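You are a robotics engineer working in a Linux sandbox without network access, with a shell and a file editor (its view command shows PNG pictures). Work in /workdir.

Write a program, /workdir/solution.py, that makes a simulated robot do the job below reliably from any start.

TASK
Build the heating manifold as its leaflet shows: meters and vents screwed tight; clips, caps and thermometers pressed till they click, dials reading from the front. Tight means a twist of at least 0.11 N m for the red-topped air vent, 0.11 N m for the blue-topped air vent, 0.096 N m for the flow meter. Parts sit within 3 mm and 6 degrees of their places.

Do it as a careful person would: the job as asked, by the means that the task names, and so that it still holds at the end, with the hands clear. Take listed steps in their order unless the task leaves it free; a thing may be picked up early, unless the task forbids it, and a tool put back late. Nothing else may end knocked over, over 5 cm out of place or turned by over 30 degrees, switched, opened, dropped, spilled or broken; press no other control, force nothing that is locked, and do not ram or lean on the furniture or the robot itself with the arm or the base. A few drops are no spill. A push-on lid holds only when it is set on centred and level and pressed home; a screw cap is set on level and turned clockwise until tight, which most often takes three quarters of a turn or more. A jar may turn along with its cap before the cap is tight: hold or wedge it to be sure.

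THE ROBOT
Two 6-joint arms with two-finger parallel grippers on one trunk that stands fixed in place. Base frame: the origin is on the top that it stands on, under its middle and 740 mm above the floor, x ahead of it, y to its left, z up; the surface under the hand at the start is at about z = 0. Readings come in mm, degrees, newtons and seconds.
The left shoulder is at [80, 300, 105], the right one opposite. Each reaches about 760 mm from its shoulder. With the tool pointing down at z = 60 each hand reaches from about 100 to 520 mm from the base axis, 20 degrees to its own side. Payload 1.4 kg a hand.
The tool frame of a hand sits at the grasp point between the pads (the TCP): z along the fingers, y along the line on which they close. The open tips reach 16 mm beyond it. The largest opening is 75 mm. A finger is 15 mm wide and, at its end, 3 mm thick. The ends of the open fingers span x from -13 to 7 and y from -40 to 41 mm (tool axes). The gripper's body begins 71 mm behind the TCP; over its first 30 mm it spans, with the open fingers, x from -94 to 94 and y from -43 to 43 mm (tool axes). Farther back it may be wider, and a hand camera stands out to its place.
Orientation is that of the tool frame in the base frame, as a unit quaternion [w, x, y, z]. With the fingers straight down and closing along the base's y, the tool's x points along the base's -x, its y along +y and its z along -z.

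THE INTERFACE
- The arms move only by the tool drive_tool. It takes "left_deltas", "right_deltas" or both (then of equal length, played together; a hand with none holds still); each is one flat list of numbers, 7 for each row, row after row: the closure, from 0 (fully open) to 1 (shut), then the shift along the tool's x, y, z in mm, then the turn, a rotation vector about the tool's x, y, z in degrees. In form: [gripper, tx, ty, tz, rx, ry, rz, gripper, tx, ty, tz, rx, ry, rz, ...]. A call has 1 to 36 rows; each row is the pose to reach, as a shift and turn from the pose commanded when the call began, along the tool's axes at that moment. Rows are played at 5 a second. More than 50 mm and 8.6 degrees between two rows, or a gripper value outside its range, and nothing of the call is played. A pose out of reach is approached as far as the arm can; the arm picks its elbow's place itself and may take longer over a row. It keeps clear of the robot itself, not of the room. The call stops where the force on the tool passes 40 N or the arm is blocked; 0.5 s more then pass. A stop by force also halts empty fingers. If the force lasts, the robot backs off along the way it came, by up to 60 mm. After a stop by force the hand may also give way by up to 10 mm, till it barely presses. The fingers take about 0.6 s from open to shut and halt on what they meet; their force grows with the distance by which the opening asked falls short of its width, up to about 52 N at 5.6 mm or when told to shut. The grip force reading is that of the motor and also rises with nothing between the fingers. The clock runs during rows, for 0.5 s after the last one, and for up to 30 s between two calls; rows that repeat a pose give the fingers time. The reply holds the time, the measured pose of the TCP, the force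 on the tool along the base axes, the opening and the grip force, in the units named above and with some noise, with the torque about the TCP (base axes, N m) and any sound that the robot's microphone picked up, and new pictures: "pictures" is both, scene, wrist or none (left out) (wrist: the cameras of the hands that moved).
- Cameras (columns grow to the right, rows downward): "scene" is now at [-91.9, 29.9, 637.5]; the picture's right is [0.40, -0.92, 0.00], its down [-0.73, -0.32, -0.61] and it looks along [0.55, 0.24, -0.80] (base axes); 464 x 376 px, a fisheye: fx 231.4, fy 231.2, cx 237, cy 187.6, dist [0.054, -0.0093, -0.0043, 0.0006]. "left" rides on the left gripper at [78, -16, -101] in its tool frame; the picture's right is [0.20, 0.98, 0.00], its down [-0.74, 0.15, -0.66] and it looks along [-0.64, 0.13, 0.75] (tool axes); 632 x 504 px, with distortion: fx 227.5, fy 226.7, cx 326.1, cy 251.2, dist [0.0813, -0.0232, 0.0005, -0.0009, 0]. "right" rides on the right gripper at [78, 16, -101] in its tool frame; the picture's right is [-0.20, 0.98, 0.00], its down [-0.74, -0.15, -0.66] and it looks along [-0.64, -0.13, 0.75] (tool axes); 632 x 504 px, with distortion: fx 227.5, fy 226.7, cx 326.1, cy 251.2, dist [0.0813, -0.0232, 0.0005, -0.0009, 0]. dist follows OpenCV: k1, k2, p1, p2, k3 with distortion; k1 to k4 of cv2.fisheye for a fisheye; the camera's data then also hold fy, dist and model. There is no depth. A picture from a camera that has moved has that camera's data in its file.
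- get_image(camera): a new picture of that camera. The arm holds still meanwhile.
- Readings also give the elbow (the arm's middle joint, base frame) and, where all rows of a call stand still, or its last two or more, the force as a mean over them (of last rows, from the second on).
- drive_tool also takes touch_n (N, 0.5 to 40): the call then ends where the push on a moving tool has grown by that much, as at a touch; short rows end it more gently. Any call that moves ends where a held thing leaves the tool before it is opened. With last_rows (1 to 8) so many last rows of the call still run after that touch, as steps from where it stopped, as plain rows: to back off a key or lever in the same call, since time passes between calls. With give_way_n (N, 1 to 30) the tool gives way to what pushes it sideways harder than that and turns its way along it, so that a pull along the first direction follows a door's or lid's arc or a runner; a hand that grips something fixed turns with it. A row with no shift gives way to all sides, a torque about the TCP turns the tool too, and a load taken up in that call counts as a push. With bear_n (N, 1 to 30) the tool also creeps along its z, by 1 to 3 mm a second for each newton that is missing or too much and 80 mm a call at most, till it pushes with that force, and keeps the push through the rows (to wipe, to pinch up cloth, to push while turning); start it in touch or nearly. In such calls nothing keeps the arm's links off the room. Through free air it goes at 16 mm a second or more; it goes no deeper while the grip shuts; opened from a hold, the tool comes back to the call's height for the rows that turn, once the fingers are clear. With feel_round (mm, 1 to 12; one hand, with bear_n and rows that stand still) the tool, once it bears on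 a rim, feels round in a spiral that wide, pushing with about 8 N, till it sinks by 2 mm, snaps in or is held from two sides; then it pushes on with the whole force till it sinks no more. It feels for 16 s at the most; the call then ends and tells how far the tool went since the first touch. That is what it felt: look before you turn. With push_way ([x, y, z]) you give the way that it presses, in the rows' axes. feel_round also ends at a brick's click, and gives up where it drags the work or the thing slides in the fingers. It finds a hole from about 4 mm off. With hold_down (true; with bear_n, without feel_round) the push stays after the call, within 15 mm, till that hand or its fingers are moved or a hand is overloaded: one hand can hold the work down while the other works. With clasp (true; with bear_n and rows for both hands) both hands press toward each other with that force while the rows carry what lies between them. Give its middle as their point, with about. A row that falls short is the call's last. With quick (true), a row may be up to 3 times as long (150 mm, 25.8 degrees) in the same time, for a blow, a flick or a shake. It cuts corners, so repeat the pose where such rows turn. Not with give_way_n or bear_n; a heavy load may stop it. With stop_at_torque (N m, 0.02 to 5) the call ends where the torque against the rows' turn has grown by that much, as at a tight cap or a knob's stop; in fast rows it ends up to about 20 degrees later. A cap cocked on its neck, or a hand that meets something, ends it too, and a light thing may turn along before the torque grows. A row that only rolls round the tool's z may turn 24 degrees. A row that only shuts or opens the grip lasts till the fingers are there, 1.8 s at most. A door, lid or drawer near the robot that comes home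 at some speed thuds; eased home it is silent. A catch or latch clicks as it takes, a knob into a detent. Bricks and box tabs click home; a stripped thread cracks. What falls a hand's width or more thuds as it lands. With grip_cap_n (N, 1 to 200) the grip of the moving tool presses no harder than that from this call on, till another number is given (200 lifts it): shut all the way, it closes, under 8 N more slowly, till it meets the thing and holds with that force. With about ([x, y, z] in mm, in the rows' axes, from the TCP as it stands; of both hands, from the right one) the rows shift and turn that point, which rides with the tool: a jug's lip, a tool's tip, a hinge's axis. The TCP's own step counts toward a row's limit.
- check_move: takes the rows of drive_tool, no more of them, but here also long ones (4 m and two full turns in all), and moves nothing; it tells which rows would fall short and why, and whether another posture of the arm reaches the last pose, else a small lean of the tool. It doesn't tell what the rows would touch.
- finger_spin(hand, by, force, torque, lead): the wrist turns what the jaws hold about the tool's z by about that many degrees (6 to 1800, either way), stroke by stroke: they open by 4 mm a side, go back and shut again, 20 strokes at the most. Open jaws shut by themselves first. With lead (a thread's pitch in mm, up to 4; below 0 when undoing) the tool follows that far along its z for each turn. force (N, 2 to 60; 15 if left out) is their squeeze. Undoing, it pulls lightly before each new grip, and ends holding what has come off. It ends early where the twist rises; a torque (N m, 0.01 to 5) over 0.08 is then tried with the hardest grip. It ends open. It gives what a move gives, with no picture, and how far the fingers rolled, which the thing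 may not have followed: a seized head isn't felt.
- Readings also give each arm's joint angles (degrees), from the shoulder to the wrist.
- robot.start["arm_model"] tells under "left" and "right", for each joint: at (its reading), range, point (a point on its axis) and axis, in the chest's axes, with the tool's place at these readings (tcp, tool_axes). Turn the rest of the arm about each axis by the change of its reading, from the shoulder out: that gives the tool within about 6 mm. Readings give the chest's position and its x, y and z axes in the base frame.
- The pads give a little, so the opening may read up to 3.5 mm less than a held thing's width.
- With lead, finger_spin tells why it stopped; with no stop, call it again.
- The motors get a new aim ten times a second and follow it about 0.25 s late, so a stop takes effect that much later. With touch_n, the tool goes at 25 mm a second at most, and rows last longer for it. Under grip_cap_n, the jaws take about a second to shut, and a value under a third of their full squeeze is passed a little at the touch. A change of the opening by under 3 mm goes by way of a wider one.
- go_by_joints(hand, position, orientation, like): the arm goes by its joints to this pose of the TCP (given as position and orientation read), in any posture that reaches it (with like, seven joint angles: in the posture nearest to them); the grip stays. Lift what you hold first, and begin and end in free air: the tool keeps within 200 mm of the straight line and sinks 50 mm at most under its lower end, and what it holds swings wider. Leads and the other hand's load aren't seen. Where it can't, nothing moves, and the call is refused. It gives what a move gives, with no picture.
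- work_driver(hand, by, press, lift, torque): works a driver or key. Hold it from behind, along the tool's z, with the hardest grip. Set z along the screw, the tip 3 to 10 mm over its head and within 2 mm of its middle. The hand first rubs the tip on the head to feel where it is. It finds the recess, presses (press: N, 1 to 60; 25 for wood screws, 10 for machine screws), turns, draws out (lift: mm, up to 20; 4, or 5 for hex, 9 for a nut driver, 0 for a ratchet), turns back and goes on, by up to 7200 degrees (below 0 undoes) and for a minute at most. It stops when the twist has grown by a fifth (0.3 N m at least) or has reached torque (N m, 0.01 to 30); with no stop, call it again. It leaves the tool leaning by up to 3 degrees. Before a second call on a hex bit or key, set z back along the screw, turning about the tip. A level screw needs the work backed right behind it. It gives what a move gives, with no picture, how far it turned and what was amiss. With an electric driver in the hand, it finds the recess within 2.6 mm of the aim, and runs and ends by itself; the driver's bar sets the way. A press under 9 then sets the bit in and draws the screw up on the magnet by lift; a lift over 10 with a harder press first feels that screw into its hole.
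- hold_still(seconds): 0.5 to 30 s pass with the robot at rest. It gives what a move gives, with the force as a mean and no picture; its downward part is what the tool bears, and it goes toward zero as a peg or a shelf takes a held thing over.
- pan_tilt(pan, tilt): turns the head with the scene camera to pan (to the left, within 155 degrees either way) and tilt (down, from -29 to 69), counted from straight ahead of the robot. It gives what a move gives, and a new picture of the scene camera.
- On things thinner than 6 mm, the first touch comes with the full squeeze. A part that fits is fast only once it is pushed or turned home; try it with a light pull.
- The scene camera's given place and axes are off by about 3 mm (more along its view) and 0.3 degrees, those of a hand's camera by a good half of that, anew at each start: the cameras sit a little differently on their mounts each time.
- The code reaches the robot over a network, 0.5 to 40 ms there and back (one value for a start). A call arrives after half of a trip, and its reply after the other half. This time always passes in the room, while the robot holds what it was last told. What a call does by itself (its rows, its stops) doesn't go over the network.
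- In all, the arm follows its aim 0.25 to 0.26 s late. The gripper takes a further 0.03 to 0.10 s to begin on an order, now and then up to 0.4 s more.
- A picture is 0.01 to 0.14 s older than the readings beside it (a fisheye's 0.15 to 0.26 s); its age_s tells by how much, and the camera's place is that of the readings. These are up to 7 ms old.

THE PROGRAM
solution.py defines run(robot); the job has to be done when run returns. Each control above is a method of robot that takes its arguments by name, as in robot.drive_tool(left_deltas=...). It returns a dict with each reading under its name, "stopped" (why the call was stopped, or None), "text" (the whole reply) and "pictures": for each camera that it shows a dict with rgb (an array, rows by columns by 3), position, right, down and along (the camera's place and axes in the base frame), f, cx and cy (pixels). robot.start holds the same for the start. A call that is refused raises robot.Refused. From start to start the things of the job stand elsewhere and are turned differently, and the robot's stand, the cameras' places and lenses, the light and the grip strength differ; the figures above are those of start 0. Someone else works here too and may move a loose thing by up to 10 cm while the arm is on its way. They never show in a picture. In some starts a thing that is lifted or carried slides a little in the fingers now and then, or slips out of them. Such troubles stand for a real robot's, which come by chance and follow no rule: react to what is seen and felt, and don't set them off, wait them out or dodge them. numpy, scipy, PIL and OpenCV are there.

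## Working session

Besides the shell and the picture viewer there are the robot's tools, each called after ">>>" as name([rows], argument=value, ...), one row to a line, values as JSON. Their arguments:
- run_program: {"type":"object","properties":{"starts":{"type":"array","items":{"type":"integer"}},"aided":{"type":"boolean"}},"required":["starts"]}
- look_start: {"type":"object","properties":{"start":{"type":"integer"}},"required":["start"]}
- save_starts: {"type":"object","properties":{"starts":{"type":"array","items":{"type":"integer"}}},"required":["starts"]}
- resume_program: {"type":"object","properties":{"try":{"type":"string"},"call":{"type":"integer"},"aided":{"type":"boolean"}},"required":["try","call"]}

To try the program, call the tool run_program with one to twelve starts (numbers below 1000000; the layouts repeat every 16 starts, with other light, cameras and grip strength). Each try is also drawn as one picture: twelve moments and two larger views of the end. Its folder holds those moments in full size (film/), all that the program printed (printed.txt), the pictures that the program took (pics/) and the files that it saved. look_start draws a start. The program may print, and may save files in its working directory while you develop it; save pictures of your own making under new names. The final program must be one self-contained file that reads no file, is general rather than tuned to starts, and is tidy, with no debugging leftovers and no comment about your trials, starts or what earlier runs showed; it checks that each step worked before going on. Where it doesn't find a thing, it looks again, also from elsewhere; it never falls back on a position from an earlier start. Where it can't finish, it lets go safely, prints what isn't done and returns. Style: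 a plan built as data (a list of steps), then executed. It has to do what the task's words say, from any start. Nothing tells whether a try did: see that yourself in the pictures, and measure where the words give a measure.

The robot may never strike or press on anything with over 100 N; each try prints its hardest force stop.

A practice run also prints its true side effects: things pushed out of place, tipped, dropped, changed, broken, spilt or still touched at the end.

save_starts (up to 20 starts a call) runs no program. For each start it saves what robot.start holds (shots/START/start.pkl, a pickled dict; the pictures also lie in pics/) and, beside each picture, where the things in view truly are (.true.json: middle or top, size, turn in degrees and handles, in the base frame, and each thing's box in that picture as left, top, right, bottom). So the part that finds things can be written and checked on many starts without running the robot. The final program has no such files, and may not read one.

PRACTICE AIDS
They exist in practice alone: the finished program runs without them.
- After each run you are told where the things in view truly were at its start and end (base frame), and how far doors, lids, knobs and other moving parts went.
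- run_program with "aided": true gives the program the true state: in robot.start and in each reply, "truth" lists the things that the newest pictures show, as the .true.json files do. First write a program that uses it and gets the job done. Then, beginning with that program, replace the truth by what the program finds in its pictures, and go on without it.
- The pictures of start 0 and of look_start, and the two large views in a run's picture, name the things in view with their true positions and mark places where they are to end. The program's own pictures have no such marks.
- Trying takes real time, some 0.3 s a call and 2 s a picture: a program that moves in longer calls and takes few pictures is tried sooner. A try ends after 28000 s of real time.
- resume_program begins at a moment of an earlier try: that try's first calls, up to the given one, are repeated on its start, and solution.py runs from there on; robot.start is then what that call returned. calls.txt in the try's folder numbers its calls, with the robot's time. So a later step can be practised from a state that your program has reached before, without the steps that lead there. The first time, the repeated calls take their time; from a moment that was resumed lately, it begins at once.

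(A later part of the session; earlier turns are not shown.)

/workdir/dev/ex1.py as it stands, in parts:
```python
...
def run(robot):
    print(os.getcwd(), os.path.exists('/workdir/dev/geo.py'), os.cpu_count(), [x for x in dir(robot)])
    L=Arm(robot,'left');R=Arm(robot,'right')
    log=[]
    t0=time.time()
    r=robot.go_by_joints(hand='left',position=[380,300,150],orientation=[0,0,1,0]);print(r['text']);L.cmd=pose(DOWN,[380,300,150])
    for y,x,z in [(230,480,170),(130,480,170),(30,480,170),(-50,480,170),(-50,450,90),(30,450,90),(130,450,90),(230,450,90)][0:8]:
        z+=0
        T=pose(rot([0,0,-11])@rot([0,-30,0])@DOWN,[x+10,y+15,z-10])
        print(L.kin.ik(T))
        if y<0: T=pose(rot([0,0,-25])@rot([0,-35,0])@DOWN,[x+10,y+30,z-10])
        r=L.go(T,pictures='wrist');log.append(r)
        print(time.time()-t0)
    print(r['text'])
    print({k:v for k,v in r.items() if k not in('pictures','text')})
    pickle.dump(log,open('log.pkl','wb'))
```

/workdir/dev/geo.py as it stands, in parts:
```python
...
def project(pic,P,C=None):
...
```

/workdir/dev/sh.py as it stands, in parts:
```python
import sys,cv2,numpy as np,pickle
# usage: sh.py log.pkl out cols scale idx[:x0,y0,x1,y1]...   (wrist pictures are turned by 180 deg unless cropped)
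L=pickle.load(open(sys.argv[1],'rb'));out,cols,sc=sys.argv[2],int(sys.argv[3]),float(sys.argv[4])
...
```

View /workdir/tmp/a.png

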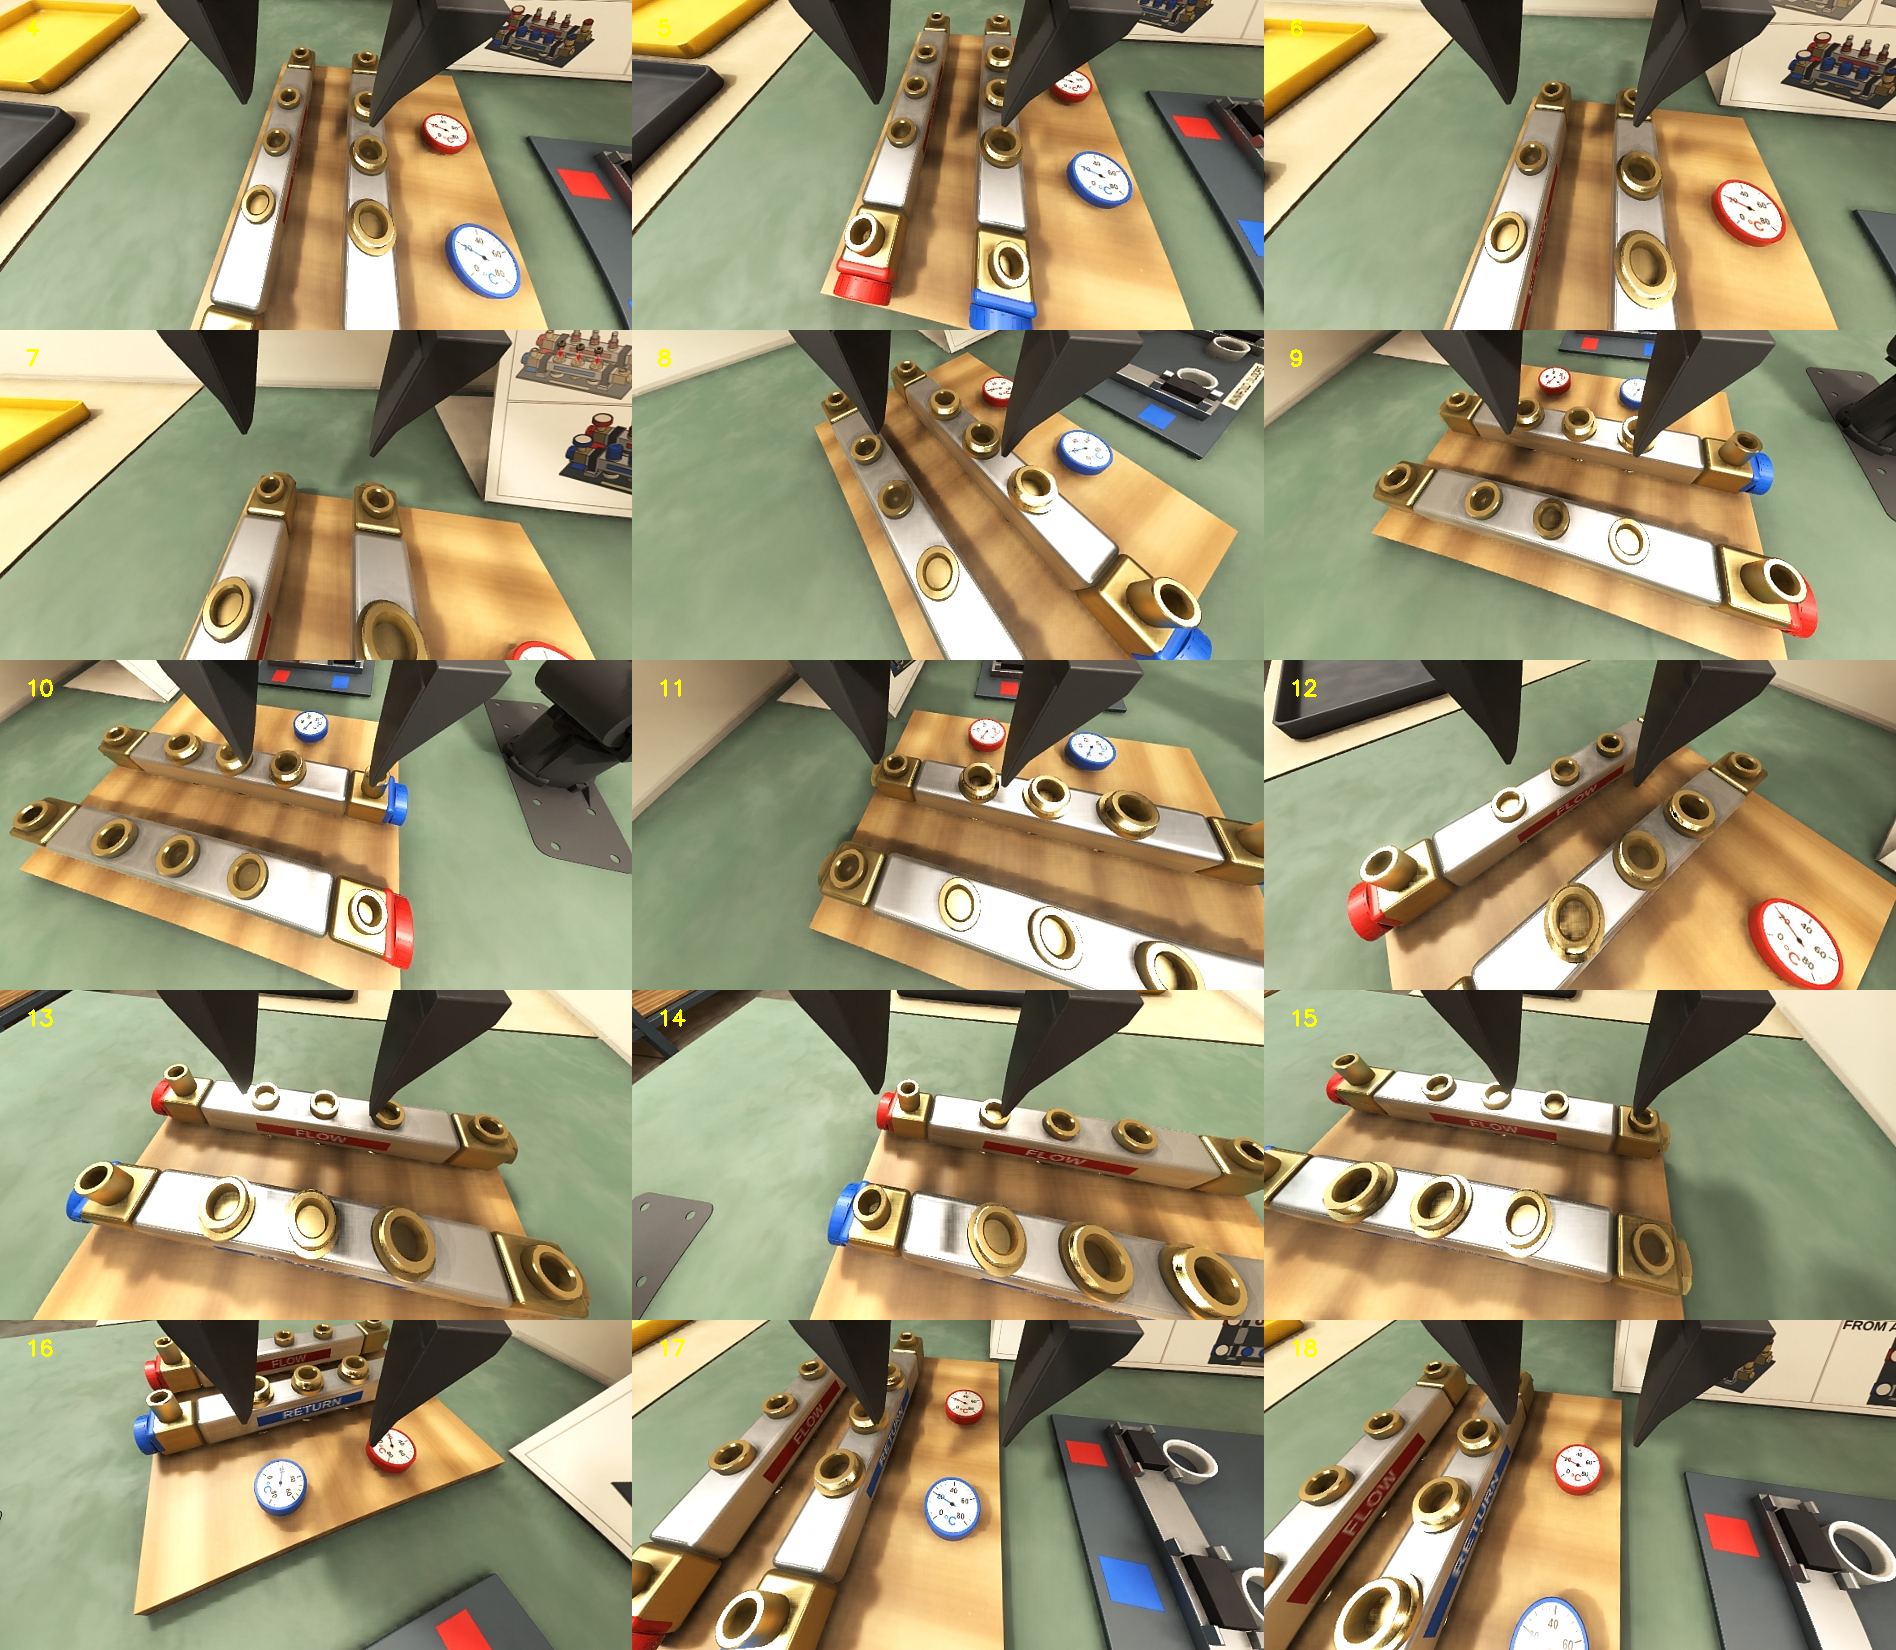

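View /workdir/tmp/b.png

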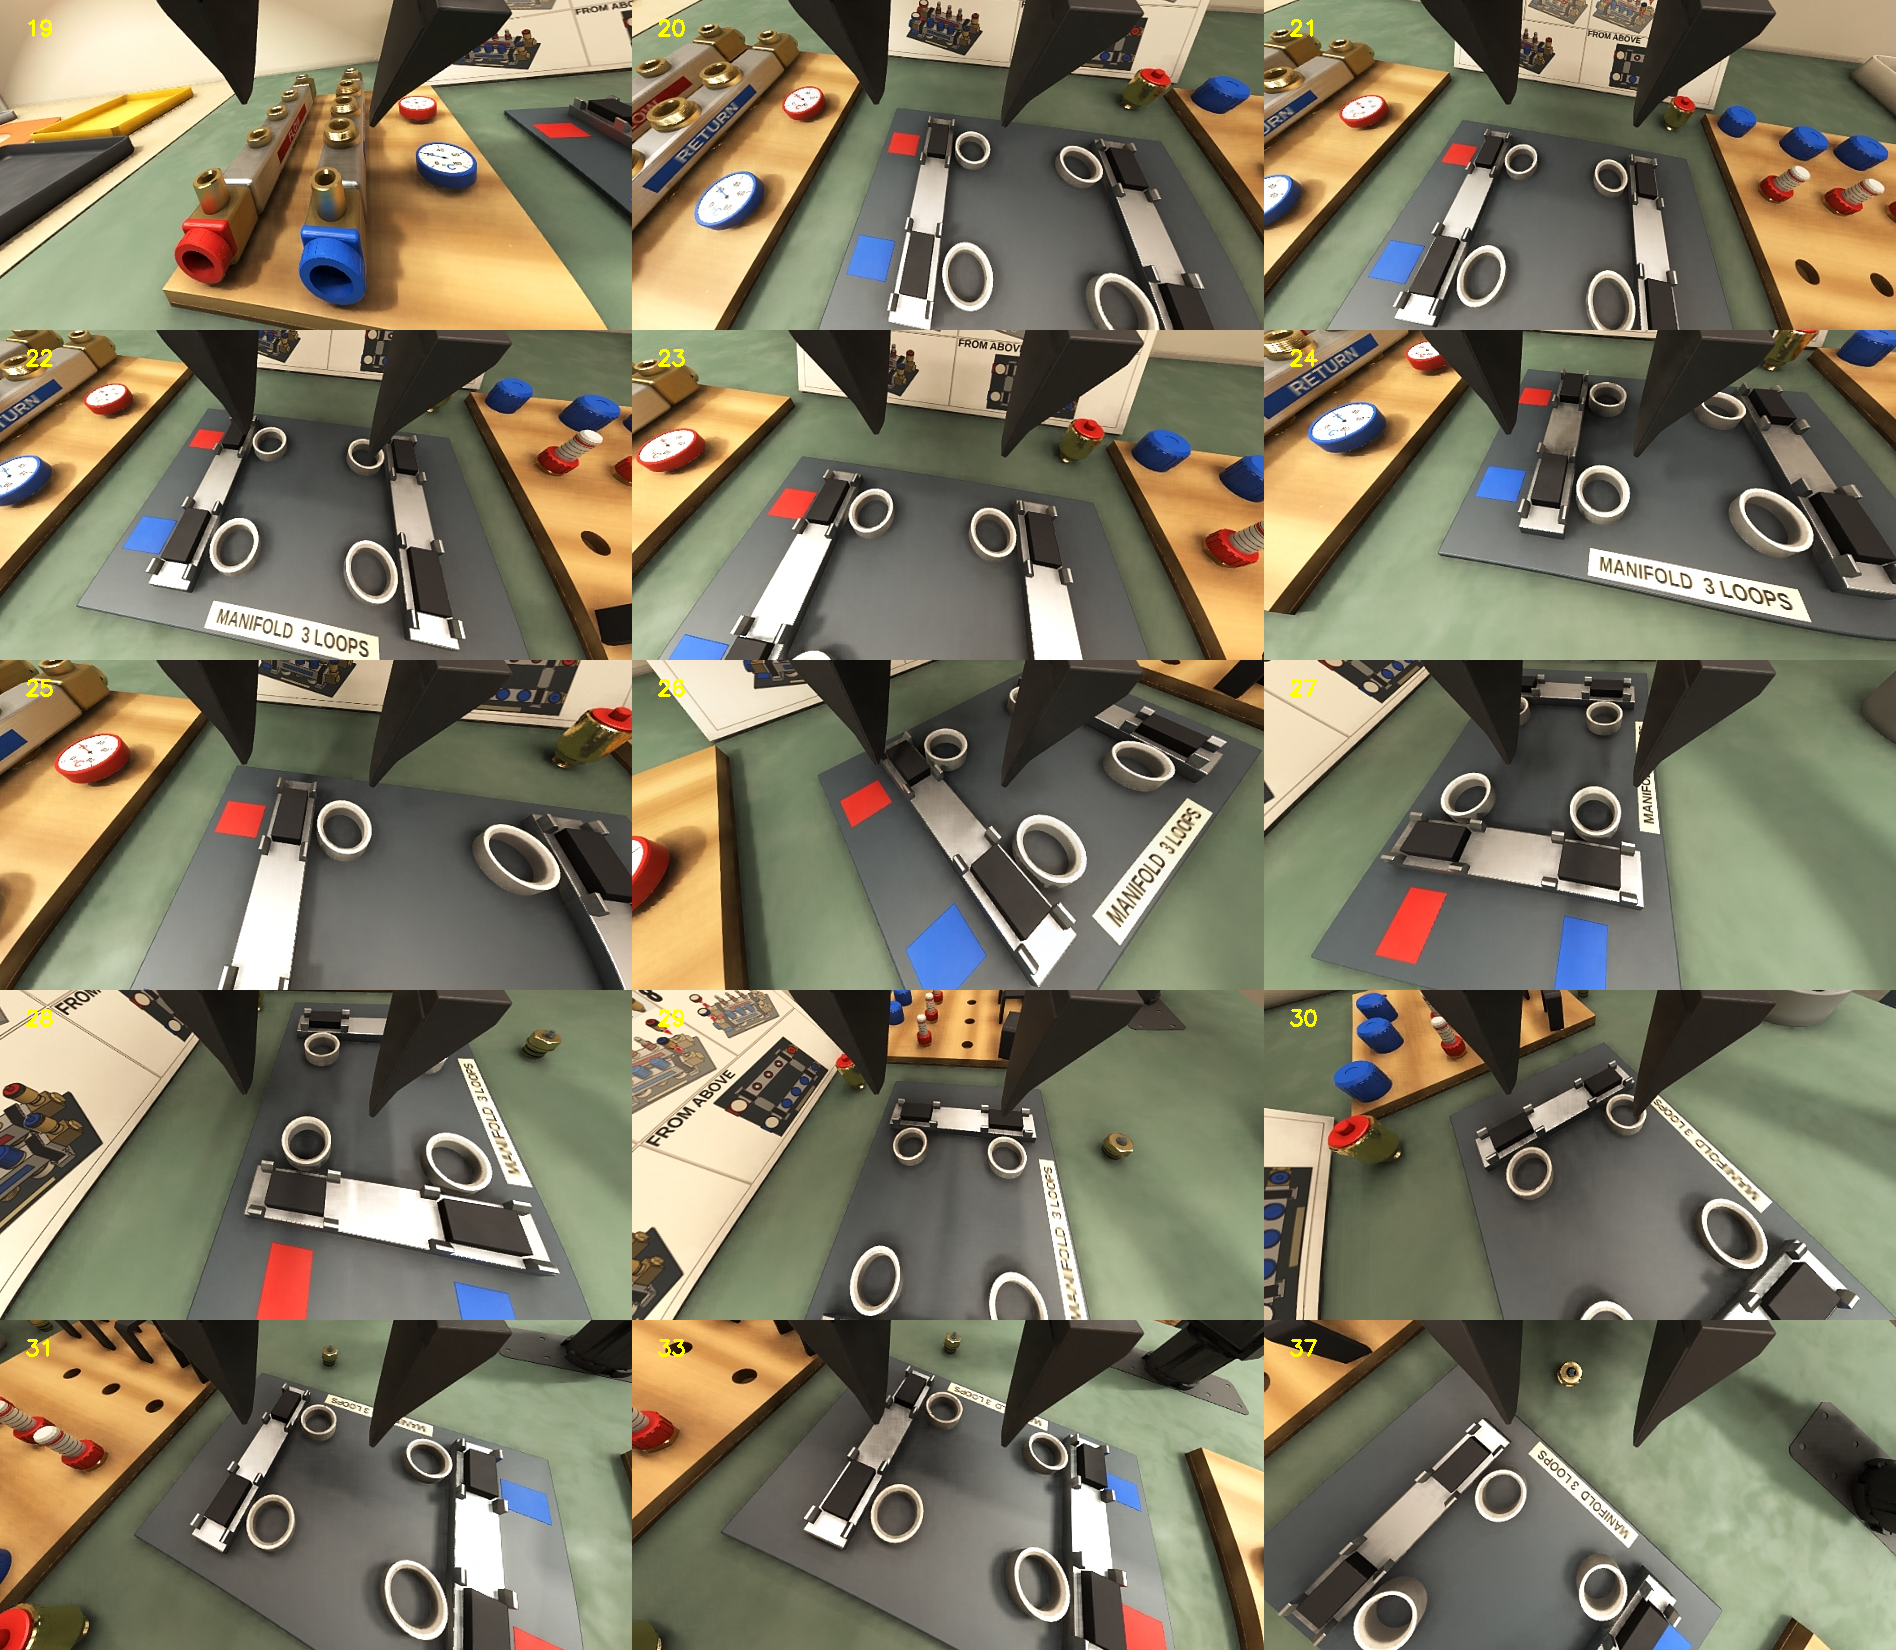

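```bash
cd /workdir && cat > dev/ortho.py <<'E'
import sys; sys.path.insert(0,'/workdir/dev')
from geo import *
import pickle
def ortho(p,x0,x1,y0,y1,z,s,C=None):
    X,Y=np.meshgrid(np.arange(x1,x0,-1/s),np.arange(y1,y0,-1/s),indexing='ij')
    uv=project(p,np.c_[X.ravel(),Y.ravel(),np.full(X.size,z)],C).reshape(X.shape+(2,)).astype(np.float32)
    return cv2.remap(p['rgb'][:,:,::-1],uv[...,0],uv[...,1],cv2.INTER_CUBIC)
def grid(im,x1,y1,s,st=50):
    for x in range(int(x1//st*st),int(x1-im.shape[0]/s),-st):
        r=int((x1-x)*s);cv2.line(im,(0,r),(im.shape[1],r),(0,255,255),1);cv2.putText(im,str(x),(0,r),0,.4,(0,255,255))
    for y in range(int(y1//st*st),int(y1-im.shape[1]/s),-st):
        r=int((y1-y)*s);cv2.line(im,(r,0),(r,im.shape[0]),(0,255,255),1);cv2.putText(im,str(y),(r,10),0,.4,(0,255,255))
    return im
if __name__=='__main__':
    L=pickle.load(open('runs/004_start4/log.pkl','rb'))
    ims=[grid(ortho(list(L[i]['pictures'].values())[0],220,450,-80,250,3,1.8),450,250,1.8) for i in (0,21,22,29,31,37)]
    cv2.imwrite('tmp/a.png',np.vstack([np.hstack(ims[:3]),np.hstack(ims[3:])]))
E
python3 dev/ortho.py; python3 dev/sh.py runs/004_start4/log.pkl tmp/b.png 2 3 27:230,20,530,200 28:90,30,390,210 25:270,20,570,200 26:150,0,450,180 
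```

```text
(no output)
```

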